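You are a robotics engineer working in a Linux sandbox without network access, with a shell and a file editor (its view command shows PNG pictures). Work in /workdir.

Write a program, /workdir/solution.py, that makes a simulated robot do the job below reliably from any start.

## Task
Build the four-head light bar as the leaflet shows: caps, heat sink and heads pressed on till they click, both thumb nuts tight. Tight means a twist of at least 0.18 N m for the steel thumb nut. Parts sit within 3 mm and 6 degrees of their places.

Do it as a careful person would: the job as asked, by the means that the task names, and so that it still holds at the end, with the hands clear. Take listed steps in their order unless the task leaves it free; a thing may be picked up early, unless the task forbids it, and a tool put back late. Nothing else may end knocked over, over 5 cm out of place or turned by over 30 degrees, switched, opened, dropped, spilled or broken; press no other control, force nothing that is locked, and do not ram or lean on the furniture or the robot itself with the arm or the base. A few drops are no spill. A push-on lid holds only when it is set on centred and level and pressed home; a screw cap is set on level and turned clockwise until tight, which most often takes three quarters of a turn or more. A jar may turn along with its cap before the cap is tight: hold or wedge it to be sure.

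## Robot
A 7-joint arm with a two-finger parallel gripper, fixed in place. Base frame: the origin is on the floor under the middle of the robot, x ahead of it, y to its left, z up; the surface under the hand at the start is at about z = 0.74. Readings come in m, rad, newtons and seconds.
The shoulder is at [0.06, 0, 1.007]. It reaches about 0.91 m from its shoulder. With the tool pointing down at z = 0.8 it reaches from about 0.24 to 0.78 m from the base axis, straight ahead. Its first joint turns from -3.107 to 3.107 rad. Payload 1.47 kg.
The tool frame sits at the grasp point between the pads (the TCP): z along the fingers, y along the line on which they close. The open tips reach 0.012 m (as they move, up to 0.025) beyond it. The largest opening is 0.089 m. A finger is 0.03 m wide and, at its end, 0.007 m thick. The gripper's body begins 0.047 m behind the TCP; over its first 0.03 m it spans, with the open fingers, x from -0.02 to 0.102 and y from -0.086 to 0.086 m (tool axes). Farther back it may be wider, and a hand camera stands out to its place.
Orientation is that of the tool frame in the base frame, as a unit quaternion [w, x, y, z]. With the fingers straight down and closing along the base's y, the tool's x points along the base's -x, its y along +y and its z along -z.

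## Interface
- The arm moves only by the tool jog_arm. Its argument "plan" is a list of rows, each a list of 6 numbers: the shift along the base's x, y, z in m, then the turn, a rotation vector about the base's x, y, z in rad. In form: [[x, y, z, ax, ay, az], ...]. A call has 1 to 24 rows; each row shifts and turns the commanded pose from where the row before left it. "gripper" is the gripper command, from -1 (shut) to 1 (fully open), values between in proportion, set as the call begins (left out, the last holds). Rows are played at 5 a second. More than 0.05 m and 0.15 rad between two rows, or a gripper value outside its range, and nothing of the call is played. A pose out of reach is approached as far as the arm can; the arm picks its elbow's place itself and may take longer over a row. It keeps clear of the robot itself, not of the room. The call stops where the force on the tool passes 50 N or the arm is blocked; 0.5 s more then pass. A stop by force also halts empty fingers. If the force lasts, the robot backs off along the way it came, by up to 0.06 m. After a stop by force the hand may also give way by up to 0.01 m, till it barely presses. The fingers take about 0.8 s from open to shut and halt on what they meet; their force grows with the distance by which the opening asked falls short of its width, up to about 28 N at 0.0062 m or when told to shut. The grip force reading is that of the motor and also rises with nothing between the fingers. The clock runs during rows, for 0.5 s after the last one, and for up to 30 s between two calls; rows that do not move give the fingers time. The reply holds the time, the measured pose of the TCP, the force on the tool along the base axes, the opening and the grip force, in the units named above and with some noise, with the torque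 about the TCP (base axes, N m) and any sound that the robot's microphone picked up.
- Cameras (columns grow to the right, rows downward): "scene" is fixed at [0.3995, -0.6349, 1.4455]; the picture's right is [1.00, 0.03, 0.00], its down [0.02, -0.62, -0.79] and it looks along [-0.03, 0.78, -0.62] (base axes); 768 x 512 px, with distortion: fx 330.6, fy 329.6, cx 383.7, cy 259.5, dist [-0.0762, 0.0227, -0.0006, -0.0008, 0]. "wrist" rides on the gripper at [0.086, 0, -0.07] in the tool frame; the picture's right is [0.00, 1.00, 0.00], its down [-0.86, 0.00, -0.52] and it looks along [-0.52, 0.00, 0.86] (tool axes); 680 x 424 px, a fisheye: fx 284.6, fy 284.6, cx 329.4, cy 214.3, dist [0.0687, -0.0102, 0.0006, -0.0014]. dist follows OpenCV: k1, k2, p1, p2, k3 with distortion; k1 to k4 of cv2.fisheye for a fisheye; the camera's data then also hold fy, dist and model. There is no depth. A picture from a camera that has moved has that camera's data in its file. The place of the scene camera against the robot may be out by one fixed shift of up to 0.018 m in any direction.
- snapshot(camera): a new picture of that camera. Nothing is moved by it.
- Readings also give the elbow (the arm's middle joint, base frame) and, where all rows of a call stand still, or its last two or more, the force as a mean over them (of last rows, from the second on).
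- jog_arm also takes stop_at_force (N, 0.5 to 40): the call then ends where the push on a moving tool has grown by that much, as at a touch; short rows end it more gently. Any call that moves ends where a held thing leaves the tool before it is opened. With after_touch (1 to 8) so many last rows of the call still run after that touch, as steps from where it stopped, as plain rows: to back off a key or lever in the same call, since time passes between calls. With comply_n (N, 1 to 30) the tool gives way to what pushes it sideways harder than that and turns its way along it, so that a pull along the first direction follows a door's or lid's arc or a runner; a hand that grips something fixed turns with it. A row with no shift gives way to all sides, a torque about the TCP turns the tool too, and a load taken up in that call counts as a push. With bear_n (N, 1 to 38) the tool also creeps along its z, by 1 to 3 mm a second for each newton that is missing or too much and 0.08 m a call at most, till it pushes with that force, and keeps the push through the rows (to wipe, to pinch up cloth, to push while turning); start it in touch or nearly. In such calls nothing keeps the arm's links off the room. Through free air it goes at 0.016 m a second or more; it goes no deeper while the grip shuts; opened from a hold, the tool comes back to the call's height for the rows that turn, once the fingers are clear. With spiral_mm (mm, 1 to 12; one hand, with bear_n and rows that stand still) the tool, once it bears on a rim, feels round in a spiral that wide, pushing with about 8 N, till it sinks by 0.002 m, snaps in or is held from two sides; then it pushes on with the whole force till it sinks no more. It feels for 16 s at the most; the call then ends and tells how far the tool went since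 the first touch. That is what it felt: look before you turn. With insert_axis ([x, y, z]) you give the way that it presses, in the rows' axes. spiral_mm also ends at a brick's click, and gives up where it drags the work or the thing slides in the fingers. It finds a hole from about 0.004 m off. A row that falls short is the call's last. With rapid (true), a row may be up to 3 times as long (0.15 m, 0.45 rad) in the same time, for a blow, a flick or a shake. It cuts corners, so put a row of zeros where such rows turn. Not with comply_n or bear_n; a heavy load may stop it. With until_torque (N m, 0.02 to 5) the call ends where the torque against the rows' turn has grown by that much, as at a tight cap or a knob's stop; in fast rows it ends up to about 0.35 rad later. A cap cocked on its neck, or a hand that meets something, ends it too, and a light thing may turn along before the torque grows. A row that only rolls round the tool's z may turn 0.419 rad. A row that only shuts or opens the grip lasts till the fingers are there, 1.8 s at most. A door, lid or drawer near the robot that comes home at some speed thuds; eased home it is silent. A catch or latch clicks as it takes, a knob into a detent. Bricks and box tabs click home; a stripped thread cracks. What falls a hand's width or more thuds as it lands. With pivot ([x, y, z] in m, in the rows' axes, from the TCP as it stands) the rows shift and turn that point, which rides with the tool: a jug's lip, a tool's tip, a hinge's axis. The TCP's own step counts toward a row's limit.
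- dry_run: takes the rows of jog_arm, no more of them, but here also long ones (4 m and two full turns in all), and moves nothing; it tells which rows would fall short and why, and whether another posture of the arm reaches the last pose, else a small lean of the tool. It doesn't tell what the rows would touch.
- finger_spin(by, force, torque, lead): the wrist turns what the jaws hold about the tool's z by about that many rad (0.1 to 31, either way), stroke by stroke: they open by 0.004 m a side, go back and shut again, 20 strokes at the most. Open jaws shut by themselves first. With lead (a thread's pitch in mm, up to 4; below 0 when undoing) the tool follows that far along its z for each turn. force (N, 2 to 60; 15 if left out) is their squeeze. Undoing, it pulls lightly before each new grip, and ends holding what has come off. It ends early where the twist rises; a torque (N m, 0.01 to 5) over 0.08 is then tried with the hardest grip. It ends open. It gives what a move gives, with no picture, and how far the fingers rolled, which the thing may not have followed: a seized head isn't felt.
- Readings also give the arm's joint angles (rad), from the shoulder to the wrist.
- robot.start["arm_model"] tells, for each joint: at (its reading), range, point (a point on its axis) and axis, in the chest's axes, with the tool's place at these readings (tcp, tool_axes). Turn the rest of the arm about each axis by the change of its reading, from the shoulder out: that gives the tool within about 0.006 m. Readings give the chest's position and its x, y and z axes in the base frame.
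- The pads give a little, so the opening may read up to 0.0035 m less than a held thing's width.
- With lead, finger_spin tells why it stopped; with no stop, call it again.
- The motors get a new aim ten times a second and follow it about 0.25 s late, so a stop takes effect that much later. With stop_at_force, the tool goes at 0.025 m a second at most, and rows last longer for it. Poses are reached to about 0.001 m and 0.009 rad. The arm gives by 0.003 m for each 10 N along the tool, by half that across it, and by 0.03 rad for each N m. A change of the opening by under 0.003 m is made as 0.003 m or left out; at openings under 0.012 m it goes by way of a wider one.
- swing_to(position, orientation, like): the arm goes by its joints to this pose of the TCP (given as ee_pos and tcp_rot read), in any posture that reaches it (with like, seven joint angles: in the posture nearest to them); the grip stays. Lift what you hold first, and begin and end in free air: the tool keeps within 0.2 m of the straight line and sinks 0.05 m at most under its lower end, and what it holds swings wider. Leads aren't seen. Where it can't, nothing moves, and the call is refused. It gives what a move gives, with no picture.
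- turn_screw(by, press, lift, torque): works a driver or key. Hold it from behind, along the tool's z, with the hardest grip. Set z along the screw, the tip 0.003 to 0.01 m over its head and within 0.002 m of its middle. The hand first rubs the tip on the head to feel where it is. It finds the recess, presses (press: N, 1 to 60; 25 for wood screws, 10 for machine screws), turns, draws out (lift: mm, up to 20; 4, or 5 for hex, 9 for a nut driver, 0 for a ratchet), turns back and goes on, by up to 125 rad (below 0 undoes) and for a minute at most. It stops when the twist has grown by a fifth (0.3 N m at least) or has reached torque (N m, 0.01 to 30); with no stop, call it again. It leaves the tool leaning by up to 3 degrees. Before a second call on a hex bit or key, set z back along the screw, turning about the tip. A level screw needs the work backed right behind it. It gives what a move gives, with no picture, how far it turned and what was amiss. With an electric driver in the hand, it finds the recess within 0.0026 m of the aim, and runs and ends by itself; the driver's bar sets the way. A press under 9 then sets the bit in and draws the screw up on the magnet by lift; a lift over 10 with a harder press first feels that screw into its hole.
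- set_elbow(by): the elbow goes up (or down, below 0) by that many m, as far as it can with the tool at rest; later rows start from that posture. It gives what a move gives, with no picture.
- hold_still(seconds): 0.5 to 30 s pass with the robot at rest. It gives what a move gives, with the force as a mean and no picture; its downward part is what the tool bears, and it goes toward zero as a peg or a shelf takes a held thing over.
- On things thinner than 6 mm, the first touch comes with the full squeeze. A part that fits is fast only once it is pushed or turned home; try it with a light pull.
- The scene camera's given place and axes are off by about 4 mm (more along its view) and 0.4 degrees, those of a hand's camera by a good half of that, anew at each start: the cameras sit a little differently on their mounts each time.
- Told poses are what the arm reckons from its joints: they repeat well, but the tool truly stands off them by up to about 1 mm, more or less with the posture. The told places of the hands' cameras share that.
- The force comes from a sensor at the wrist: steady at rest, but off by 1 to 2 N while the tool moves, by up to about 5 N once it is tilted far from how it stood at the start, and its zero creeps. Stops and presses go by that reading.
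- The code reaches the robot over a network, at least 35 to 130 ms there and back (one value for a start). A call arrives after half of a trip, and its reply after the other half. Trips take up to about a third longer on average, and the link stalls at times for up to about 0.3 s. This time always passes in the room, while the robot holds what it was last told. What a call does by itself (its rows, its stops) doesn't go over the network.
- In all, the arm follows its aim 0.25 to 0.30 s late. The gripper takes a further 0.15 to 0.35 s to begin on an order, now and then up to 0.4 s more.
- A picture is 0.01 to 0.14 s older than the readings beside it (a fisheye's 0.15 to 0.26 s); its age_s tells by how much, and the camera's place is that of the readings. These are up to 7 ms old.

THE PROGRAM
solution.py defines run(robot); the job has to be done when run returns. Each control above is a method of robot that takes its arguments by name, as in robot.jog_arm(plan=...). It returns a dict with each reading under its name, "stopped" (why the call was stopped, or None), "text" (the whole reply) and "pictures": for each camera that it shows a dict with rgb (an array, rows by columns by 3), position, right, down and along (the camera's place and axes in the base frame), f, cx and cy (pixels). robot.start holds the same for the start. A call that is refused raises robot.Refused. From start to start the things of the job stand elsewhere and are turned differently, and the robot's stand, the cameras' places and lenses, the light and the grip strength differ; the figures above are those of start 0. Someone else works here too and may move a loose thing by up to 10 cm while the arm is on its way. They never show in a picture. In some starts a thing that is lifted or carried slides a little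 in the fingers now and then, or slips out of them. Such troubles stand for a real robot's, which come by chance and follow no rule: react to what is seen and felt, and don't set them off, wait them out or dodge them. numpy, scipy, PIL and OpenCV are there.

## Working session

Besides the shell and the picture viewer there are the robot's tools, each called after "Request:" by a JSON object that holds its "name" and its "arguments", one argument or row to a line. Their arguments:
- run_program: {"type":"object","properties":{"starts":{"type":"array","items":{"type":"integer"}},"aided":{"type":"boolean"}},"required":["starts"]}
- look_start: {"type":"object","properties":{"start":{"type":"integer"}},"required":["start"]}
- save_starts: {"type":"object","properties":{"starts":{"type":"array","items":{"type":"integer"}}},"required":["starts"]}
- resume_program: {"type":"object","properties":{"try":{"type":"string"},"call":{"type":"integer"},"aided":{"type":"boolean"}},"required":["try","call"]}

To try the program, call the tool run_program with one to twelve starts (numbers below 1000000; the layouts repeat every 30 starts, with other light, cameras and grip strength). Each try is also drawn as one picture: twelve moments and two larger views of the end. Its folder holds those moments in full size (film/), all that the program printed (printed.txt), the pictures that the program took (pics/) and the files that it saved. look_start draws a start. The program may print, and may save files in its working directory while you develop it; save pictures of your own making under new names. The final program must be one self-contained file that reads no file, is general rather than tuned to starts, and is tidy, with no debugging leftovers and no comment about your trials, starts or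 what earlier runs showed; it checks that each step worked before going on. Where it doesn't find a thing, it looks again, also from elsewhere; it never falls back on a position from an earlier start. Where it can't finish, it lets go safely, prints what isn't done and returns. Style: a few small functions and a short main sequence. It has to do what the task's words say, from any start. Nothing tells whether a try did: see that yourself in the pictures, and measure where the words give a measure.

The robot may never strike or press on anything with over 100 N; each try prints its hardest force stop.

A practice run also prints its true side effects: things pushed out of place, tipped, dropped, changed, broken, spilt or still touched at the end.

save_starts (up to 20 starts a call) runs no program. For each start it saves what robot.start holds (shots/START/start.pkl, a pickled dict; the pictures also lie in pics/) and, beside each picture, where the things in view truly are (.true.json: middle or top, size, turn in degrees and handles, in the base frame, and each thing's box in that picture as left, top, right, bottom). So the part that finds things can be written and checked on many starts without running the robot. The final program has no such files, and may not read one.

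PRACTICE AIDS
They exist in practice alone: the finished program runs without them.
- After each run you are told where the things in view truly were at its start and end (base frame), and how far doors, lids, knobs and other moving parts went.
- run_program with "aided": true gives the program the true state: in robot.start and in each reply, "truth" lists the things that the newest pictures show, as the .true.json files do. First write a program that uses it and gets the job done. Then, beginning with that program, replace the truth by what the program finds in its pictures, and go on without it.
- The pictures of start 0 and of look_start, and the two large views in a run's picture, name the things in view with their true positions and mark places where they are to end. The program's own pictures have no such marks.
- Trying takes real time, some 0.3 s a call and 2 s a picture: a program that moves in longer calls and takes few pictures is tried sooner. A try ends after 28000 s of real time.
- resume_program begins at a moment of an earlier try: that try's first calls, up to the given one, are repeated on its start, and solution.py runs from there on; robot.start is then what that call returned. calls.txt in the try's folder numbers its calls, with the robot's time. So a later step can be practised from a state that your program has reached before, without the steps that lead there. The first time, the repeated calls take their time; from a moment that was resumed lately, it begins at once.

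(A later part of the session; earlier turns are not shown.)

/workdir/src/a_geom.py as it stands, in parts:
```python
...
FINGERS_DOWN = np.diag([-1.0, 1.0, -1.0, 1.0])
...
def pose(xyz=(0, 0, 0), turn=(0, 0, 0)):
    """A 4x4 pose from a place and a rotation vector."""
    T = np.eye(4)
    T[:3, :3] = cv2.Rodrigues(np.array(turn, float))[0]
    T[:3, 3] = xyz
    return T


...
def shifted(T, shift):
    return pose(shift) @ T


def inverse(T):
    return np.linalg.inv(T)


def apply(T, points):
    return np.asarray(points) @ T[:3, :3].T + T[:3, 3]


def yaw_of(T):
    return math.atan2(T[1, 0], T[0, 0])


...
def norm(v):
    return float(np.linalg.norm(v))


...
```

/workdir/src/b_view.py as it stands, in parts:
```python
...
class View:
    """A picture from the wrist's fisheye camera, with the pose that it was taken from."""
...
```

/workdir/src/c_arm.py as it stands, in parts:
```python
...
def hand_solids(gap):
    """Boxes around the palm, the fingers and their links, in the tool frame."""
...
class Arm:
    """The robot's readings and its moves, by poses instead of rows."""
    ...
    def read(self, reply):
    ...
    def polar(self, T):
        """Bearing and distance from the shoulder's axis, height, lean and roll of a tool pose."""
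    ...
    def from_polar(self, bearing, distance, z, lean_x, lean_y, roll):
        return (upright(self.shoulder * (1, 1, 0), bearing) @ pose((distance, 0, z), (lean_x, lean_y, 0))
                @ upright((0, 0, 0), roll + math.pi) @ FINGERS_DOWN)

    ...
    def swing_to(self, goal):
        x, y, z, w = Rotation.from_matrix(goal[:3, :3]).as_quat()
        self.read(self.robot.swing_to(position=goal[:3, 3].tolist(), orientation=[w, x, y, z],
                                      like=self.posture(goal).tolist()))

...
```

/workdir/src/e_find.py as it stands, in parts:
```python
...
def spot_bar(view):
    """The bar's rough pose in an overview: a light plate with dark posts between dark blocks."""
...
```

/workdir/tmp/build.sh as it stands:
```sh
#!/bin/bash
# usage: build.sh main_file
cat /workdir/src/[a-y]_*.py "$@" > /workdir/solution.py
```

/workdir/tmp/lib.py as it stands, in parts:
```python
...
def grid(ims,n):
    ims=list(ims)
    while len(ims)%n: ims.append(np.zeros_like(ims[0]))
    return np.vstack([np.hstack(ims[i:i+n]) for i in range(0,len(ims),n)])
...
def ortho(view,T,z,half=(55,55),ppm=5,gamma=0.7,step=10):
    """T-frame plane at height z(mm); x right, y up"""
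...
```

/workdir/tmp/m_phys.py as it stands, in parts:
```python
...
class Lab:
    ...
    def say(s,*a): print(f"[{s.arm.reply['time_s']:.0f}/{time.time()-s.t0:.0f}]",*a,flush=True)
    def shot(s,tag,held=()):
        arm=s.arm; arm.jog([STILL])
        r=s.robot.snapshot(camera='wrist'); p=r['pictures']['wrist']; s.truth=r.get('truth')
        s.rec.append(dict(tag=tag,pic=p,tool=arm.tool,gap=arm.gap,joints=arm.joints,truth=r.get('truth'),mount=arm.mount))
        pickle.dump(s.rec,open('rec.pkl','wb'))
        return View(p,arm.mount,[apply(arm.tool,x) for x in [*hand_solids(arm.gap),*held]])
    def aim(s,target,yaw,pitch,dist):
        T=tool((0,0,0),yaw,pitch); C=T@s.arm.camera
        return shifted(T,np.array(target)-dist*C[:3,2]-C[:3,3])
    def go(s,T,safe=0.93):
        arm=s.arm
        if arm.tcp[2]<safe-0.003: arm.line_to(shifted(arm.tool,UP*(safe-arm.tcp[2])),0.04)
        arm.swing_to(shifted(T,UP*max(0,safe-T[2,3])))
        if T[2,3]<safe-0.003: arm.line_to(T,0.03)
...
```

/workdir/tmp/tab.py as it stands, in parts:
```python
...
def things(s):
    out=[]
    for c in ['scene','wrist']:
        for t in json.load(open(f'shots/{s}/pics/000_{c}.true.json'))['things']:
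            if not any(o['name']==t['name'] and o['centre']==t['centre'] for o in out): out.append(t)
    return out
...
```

```bash
cd /workdir; cut -c1-330 runs/014_start16/printed.txt | grep -v "^chest\|^elbow\|^joint\|^time_s\|^tcp_rot\|^ee_pos\|^force\|^finger_gap" | head -90 | sed "s/'name': 'steel thumb nut', //g; s/'size': \[[^]]*\], //g"
```

```text
[514/12] thumb nut fit [-1.11 -0.02 -0.  ] 0.0 0.99
[518/18] down rel [-94.0, -155.6, 28.2] F [-0.4  0.4 -0.5] gap 0.0417  {}
[519/21] closed rel [-94.0, -155.8, 28.2] F [-0.3  0.  -0.5] gap 0.024  {}
[525/38] in hand [ 0.86 -0.11 -0.12] -0.0 0.81 free [ 1.03 -0.23 -0.3 ] [0.008 0.    0.   ] 0.83
[525/38] bar refit [-0.99  1.05  0.  ] 0.13
[526/41] miss [ 0.35 -0.05 -0.3 ] [-0.008  -0.002   0.0001]
[528/47] down 12 5 rel [-207.6, -0.7, 129.3] F [-1.2  0.1 -0.6] gap 0.024 stopped in row 5: touch {}
[528/47]    foot [-207.8   -0.4  101.1]
[548/140] spin rel [-201.6, 7.9, 133.6] F [ 1.4 -1.   0.4] gap 0.0116 the grip shut on nothing {'fingers rolled': 2.269, 'strokes': 2}
mean force: [1.43, -0.97, 0.37]
moment: [-0.14, -0.05, -0.01]
grasp_force: 27.6
fingers rolled: 2.269
strokes: 2
stopped: the grip shut on nothing
[549/149] [{'centre': [0.492, 0.252, 0.842], 'yaw': 72.0, 'tilt': 80, 'foot_top_z': [0.824, 0.86]}, {'centre': [0.407, -0.285, 0.747], 'yaw': -161.0, 'tilt': 0, 'foot_top_z': [0.74, 0.755]}]
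[569/225] spin rel [-202.7, -2.3, 136.3] F [-0.4 -0.6  2. ] gap 0.0 the grip shut on nothing {'fingers rolled': 3.142, 'strokes': 2}
mean force: [-0.35, -0.55, 1.99]
moment: [-0.05, -0.05, -0.01]
grasp_force: 22.6
fingers rolled: 3.142
strokes: 2
stopped: the grip shut on nothing
[570/231] [{'centre': [0.49, 0.246, 0.84], 'yaw': 41.0, 'tilt': 29, 'foot_top_z': [0.825, 0.854]}, {'centre': [0.407, -0.285, 0.747], 'yaw': -161.0, 'tilt': 0, 'foot_top_z': [0.74, 0.755]}]
[572/237] spin rel [-202.7, -2.2, 136.3] F [-0.3  0.3 -0.8] gap 0.0 the jaws are shut, and hold nothing {'fingers rolled': 0.0, 'strokes': 0}
mean force: [-0.33, 0.27, -0.79]
moment: [-0.02, -0.04, -0.01]
grasp_force: 22.5
fingers rolled: 0.0
strokes: 0
stopped: the jaws are shut, and hold nothing
[573/241] [{'centre': [0.49, 0.246, 0.84], 'yaw': 41.0, 'tilt': 29, 'foot_top_z': [0.825, 0.854]}, {'centre': [0.407, -0.285, 0.747], 'yaw': -161.0, 'tilt': 0, 'foot_top_z': [0.74, 0.755]}]
[575/246] spin rel [-202.7, -2.2, 136.3] F [-0.4  0.3 -0.8] gap 0.0 the jaws are shut, and hold nothing {'fingers rolled': 0.0, 'strokes': 0}
mean force: [-0.35, 0.26, -0.77]
moment: [-0.02, -0.07, -0.01]
grasp_force: 22.0
fingers rolled: 0.0
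strokes: 0
stopped: the jaws are shut, and hold nothing
[576/251] [{'centre': [0.49, 0.246, 0.84], 'yaw': 41.0, 'tilt': 29, 'foot_top_z': [0.825, 0.854]}, {'centre': [0.407, -0.285, 0.747], 'yaw': -161.0, 'tilt': 0, 'foot_top_z': [0.74, 0.755]}]
[578/257] spin rel [-202.7, -2.2, 136.3] F [-0.4  0.2 -0.7] gap 0.0 the jaws are shut, and hold nothing {'fingers rolled': 0.0, 'strokes': 0}
mean force: [-0.36, 0.25, -0.72]
moment: [-0.04, -0.05, -0.01]
grasp_force: 22.3
fingers rolled: 0.0
strokes: 0
stopped: the jaws are shut, and hold nothing
[579/263] [{'centre': [0.49, 0.246, 0.84], 'yaw': 41.0, 'tilt': 29, 'foot_top_z': [0.825, 0.854]}, {'centre': [0.407, -0.285, 0.747], 'yaw': -161.0, 'tilt': 0, 'foot_top_z': [0.74, 0.755]}]
[580/266] open rel [-202.7, -2.2, 136.3] F [-0.3  0.2 -0.4] gap 0.034  {}
[582/271] [('long bar cover', [0.1, 0.7, 72.2], 0), ('heat sink', [0.1, 0.7, 61.2], 0), ('steel thumb nut', [-195.9, 6.7, 100.2], 27)]
[590/279] thumb nut fit [-0.75  0.46 -0.  ] -0.0 0.97
[593/281] down rel [334.3, -77.7, 28.7] F [-0.9  0.  -0.5] gap 0.042  {}
[594/283] closed rel [334.3, -77.6, 28.7] F [-0.9 -0.1 -0.5] gap 0.0252  {}
[600/294] in hand [-0.6  -0.72  0.14] -0.0 0.86 free [-1.01 -0.77  0.51] [ 0.007 -0.    -0.   ] 0.85
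[600/294] bar refit [-0.43 -0.25  0.  ] 0.06
[601/295] miss [-0.73 -0.04 -0.  ] [-0.0042 -0.0006 -0.0002]
[602/296] miss [ 0.07  0.26 -0.2 ] [-0.0042 -0.0006 -0.0002]
[604/303] down 12 5 rel [208.2, 0.5, 124.7] F [-0.5  0.  -0.6] gap 0.0245 stopped in row 6: touch {}
[604/303]    foot [208.6   0.3  96. ]
[647/453] spin rel [207.7, 0.6, 122.1] F [-0.2  0.1 -0.8] gap 0.0372  {'fingers rolled': 12.008, 'strokes': 5}
mean force: [-0.2, 0.14, -0.78]
moment: [-0.01, -0.01, -0.02]
grasp_force: 0.1
fingers rolled: 12.008
strokes: 5
[648/458] [{'centre': [0.491, 0.246, 0.84], 'yaw': 42.0, 'tilt': 27, 'foot_top_z': [0.825, 0.854]}, {'centre': [0.485, -0.158, 0.842], 'yaw': -80.0, 'tilt': 0, 'foot_top_z': [0.834, 0.849]}]
[698/662] spin rel [208.4, -0.3, 119.8] F [-0.4  0.2 -0.7] gap 0.0364  {'fingers rolled': 12.008, 'strokes': 5}
mean force: [-0.4, 0.23, -0.67]
moment: [-0.05, -0.05, -0.01]
grasp_force: 0.0
fingers rolled: 12.008
strokes: 5
[698/667] [{'centre': [0.492, 0.246, 0.84], 'yaw': 42.0, 'tilt': 27, 'foot_top_z': [0.825, 0.854]}, {'centre': [0.485, -0.158, 0.84], 'yaw': -48.0, 'tilt': 0, 'foot_top_z': [0.832, 0.847]}]
[748/891] spin rel [207.7, -0.2, 117.9] F [-0.5  0.  -0.8] gap 0.0372  {'fingers rolled': 12.008, 'strokes': 5}
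mean force: [-0.48, 0.05, -0.81]
moment: [-0.03, -0.13, -0.01]
grasp_force: 0.1
fingers rolled: 12.008
strokes: 5
[749/896] [{'centre': [0.492, 0.246, 0.84], 'yaw': 42.0, 'tilt': 27, 'foot_top_z': [0.825, 0.854]}, {'centre': [0.485, -0.158, 0.838], 'yaw': -15.0, 'tilt': 0, 'foot_top_z': [0.83, 0.845]}]
[775/1014] spin rel [207.8, 0.2, 117.1] F [-0.6  0.  -0.7] gap 0.0364 the twist at the wrist rose to the torque asked for {'fingers rolled': 2.251, 'strokes': 4}
mean force: [-0.58, 0.02, -0.72]
moment: [-0.01, -0.06, -0.02]
grasp_force: 0.0
fingers rolled: 2.251
strokes: 4
stopped: the twist at the wrist rose to the torque asked for
[776/1017] [{'centre': [0.492, 0.246, 0.84], 'yaw': 42.0, 'tilt': 27, 'foot_top_z': [0.825, 0.854]}, {'centre': [0.485, -0.158, 0.837], 'yaw': -152.0, 'tilt': 0, 'foot_top_z': [0.83, 0.845]}]
[788/1069] spin rel [208.0, 0.7, 117.0] F [-0.5  0.6 -0.7] gap 0.0372 the twist at the wrist rose to the torque asked for {'fingers rolled': 0.0, 'strokes': 2}
mean force: [-0.46, 0.58, -0.72]
```

```bash
cd /workdir; cat > tmp/t6.py <<'E'
exec(open('tmp/lib.py').read())
sys.path.insert(0,'tmp'); from tab import things
bars={}
im=np.full((800,1500,3),255,np.uint8)
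col=dict(sleeve=(0,160,0),motor=(0,0,255),board=(255,0,255),cover=(0,0,0),cap=(255,0,0),sink=(0,160,255),nut=(160,160,0),head=(100,100,100))
P=lambda p:(int(750+p[0]*1000),int(450-p[1]*1000))
tiles=[]
for s in range(30):
    st=pickle.load(open(f'shots/{s}/start.pkl','rb'))
    class R: start=st
    arm=Arm(R); v=View(st['pictures']['wrist'],np.eye(4),[apply(arm.tool,x) for x in hand_solids(arm.gap)])
    bar,share=spot_bar(v); bars[s]=bar
    sh=apply(inverse(bar),arm.shoulder)
    ends=[round(norm((apply(bar,(x,0,0))-arm.shoulder)[:2]),3) for x in (-.208,.208)]
    print(s,bar[:2,3].round(3),round(math.degrees(yaw_of(bar)),1),round(share,2),'shoulder',sh[:2].round(2),ends)
    for t in things(s):
        cv2.circle(im,P(apply(inverse(bar),t['centre'])),4,col[t['name'].split()[-1]],-1)
    tiles.append(cv2.resize(ortho(v,shifted(bar,bar[:3,1]*0.1),0,(700,420),0.4,0.8,0),None,fx=0.55,fy=0.55,interpolation=cv2.INTER_AREA))
cv2.rectangle(im,P((-.235,-.05)),P((.235,.05)),(0,0,0))
for x in np.arange(-.7,.71,.1):
    for y in np.arange(-.3,.41,.1): cv2.drawMarker(im,P((x,y)),(180,180,180),0,8)
cv2.imwrite('tmp/l0.png',im); cv2.imwrite('tmp/l1.png',grid(tiles,5)); pickle.dump(bars,open('tmp/bars.pkl','wb'))
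E
python3 tmp/t6.py
```

```text
0 [0.586 0.15 ] -90.3 0.68 shoulder [ 0.15 -0.53] [0.637, 0.528]
1 [0.533 0.048] -90.0 0.77 shoulder [ 0.05 -0.47] [0.538, 0.499]
2 [0.533 0.147] -90.2 0.79 shoulder [ 0.15 -0.47] [0.592, 0.476]
3 [0.584 0.202] -89.9 0.81 shoulder [ 0.2  -0.52] [0.665, 0.524]
4 [0.537 0.047] -89.8 0.79 shoulder [ 0.05 -0.48] [0.54, 0.504]
5 [0.634 0.099] -90.0 0.76 shoulder [ 0.1  -0.57] [0.651, 0.584]
6 [0.584 0.051] -89.8 0.79 shoulder [ 0.05 -0.52] [0.584, 0.547]
7 [0.451 0.306] -44.7 0.78 shoulder [-0.06 -0.49] [0.514, 0.563]
8 [0.378 0.376] -45.2 0.71 shoulder [ 0.04 -0.49] [0.551, 0.518]
9 [0.536 0.199] -89.9 0.69 shoulder [ 0.2  -0.48] [0.627, 0.477]
10 [0.534 0.202] -89.7 0.79 shoulder [ 0.2  -0.47] [0.625, 0.475]
11 [0.58  0.199] -89.6 0.84 shoulder [ 0.2  -0.52] [0.659, 0.522]
12 [0.433 0.002] -90.1 0.85 shoulder [ 0.   -0.37] [0.429, 0.426]
13 [0.533 0.149] -89.9 0.89 shoulder [ 0.15 -0.47] [0.592, 0.477]
14 [0.537 0.049] -89.8 0.82 shoulder [ 0.05 -0.48] [0.541, 0.504]
15 [0.587 0.194] -90.3 0.71 shoulder [ 0.2  -0.53] [0.664, 0.526]
16 [0.483 0.053] -90.0 0.82 shoulder [ 0.05 -0.42] [0.497, 0.45]
17 [0.521 0.307] -45.0 0.74 shoulder [-0.11 -0.54] [0.552, 0.628]
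18 [0.521 0.237] -44.9 0.75 shoulder [-0.16 -0.49] [0.496, 0.615]
19 [ 0.586 -0.   ] -90.1 0.82 shoulder [ 0.   -0.53] [0.566, 0.565]
20 [ 0.435 -0.001] -90.0 0.88 shoulder [-0.   -0.37] [0.428, 0.429]
21 [ 0.484 -0.151] -90.3 0.81 shoulder [-0.15 -0.42] [0.429, 0.555]
22 [0.533 0.15 ] -90.0 0.8 shoulder [ 0.15 -0.47] [0.593, 0.477]
23 [0.532 0.047] -89.8 0.74 shoulder [ 0.05 -0.47] [0.536, 0.5]
24 [0.517 0.237] -45.1 0.88 shoulder [-0.15 -0.49] [0.494, 0.611]
25 [0.582 0.099] -89.8 0.86 shoulder [ 0.1  -0.52] [0.605, 0.534]
26 [0.382 0.377] -45.1 0.92 shoulder [ 0.04 -0.49] [0.553, 0.522]
27 [0.533 0.101] -89.8 0.88 shoulder [ 0.1  -0.47] [0.564, 0.486]
28 [0.632 0.001] -89.9 0.69 shoulder [-0.   -0.57] [0.609, 0.609]
29 [0.584 0.05 ] -90.2 0.59 shoulder [ 0.05 -0.52] [0.584, 0.547]
```

View /workdir/tmp/l0.png

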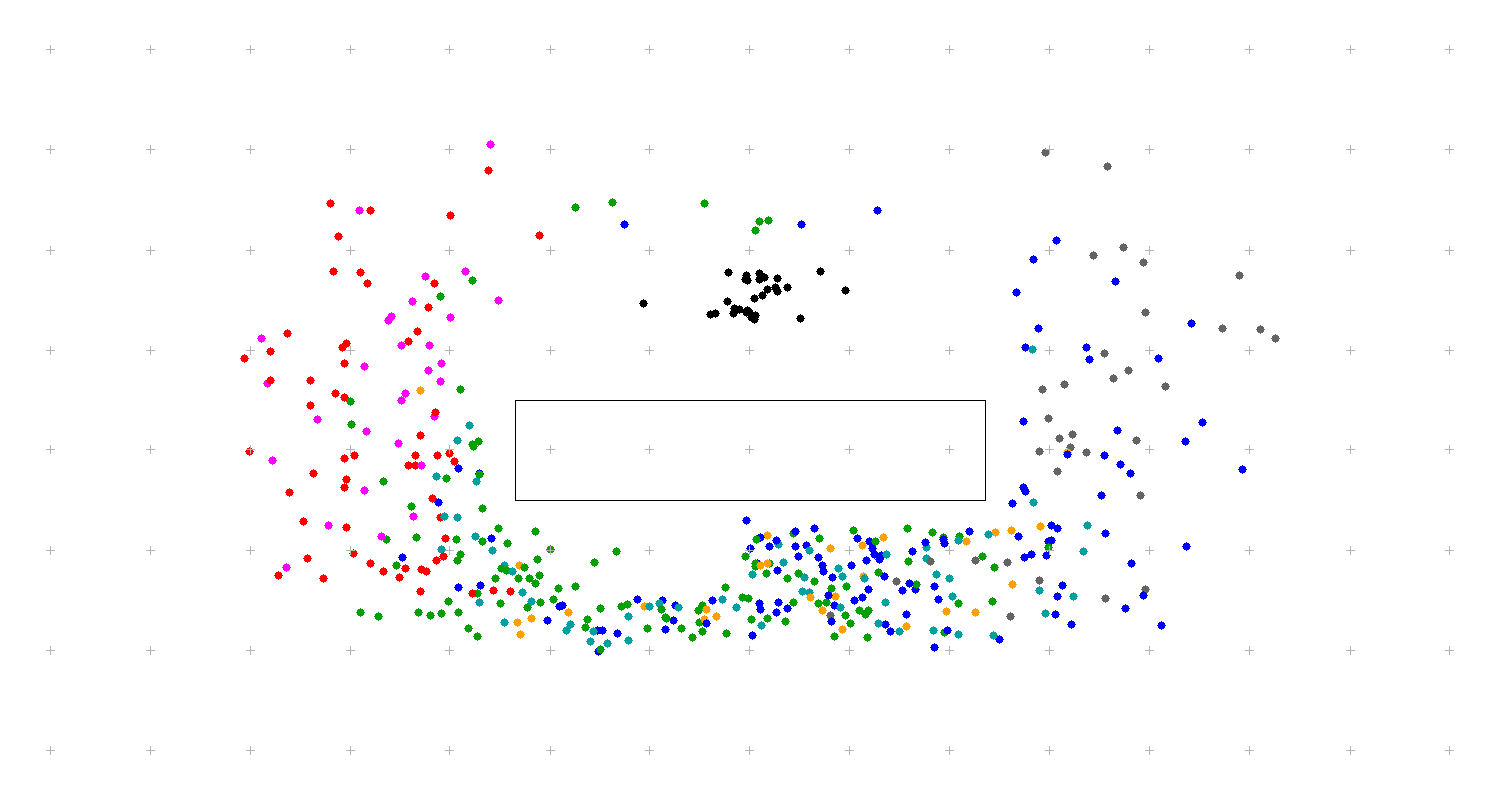

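View /workdir/tmp/l1.png

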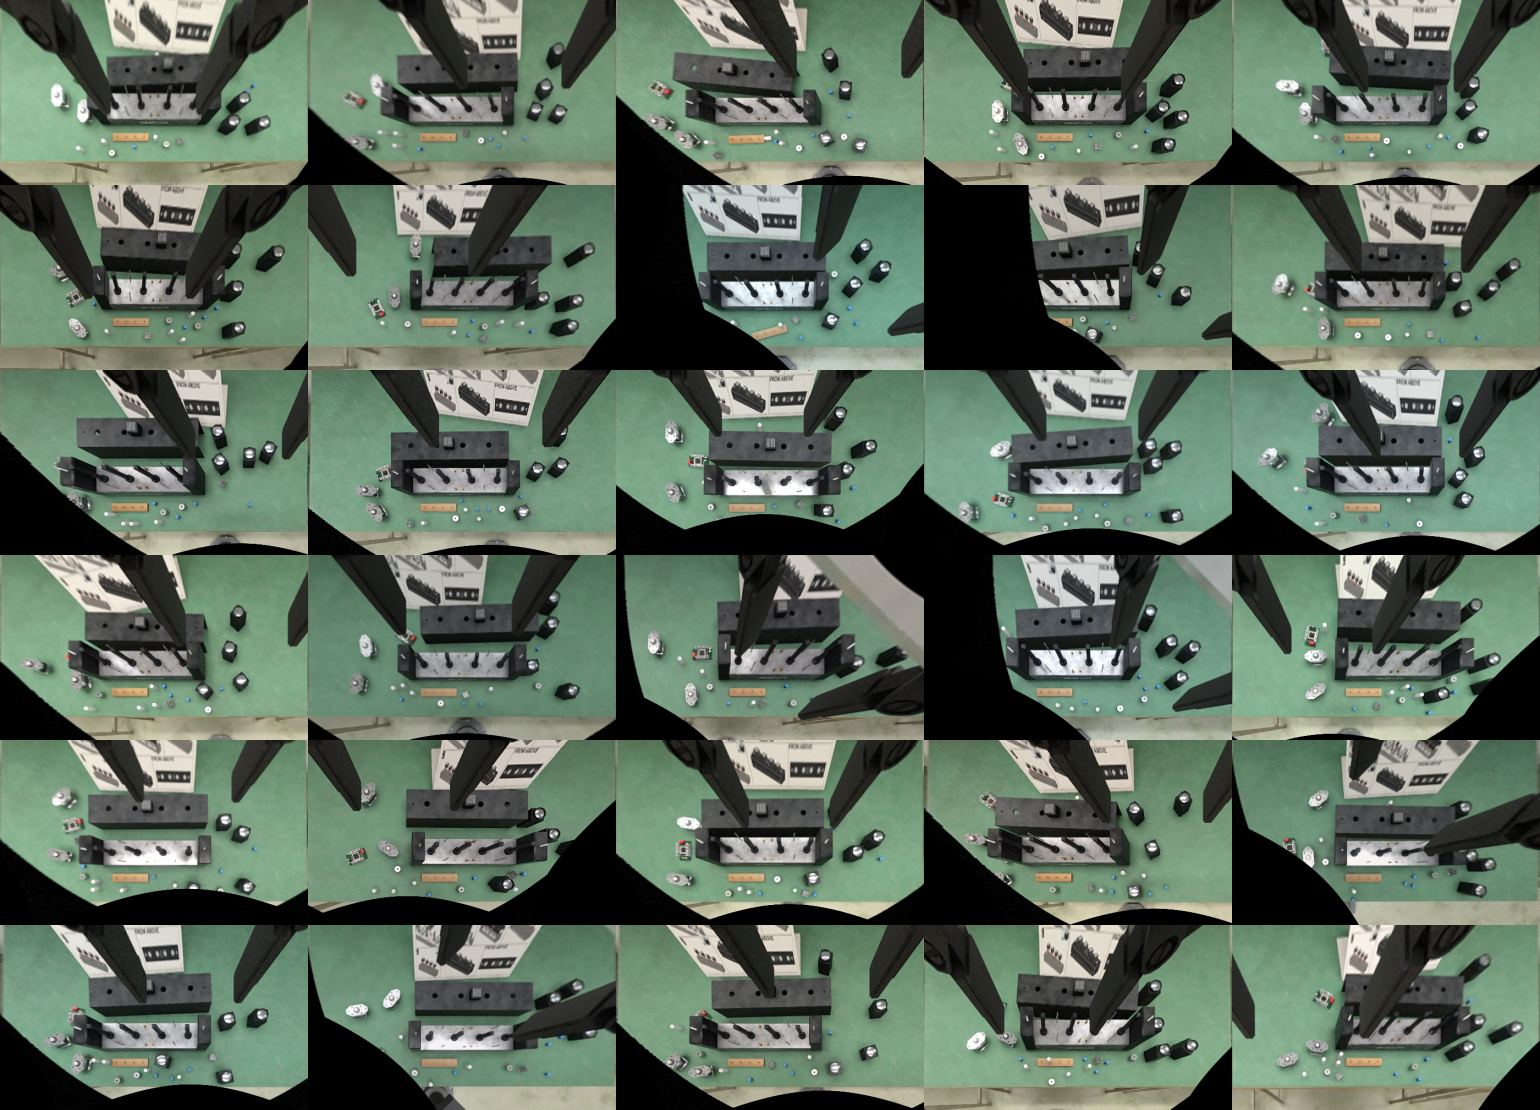

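```bash
cd /workdir; cat > tmp/m1.py <<'E'
def run(robot):
    L=Lab(robot); arm=L.arm
    print(time.time())
    bar,share=spot_bar(View(robot.start['pictures']['wrist'],np.eye(4),[apply(arm.tool,x) for x in hand_solids(arm.gap)]))
    L.say(share)
    y=yaw_of(bar)+math.pi/2
    for x,yaw in [(0,-1.57),(0,1.57),(0,0)]:
        L.go(L.aim(apply(bar,(x,0,0.06)),y+yaw,0,0.22),0.91); L.shot('bar')
    for x,yy in [(-.14,-.12),(-.42,-.12),(-.42,.17),(-.14,.17),(.14,.17),(.42,.17),(.42,-.12),(.14,-.12)]:
        b,r,*_=arm.polar(pose(apply(bar,(x,yy,0)))@FINGERS_DOWN)
        arm.swing_to(arm.from_polar(b,np.clip(r-0.05,0.33,0.76),0.97,0,-0.45,0)); L.shot('survey'); L.say(round(r,2))
    print(time.time())
E
bash tmp/build.sh tmp/m_phys.py tmp/m1.py
```

```text
(no output)
```

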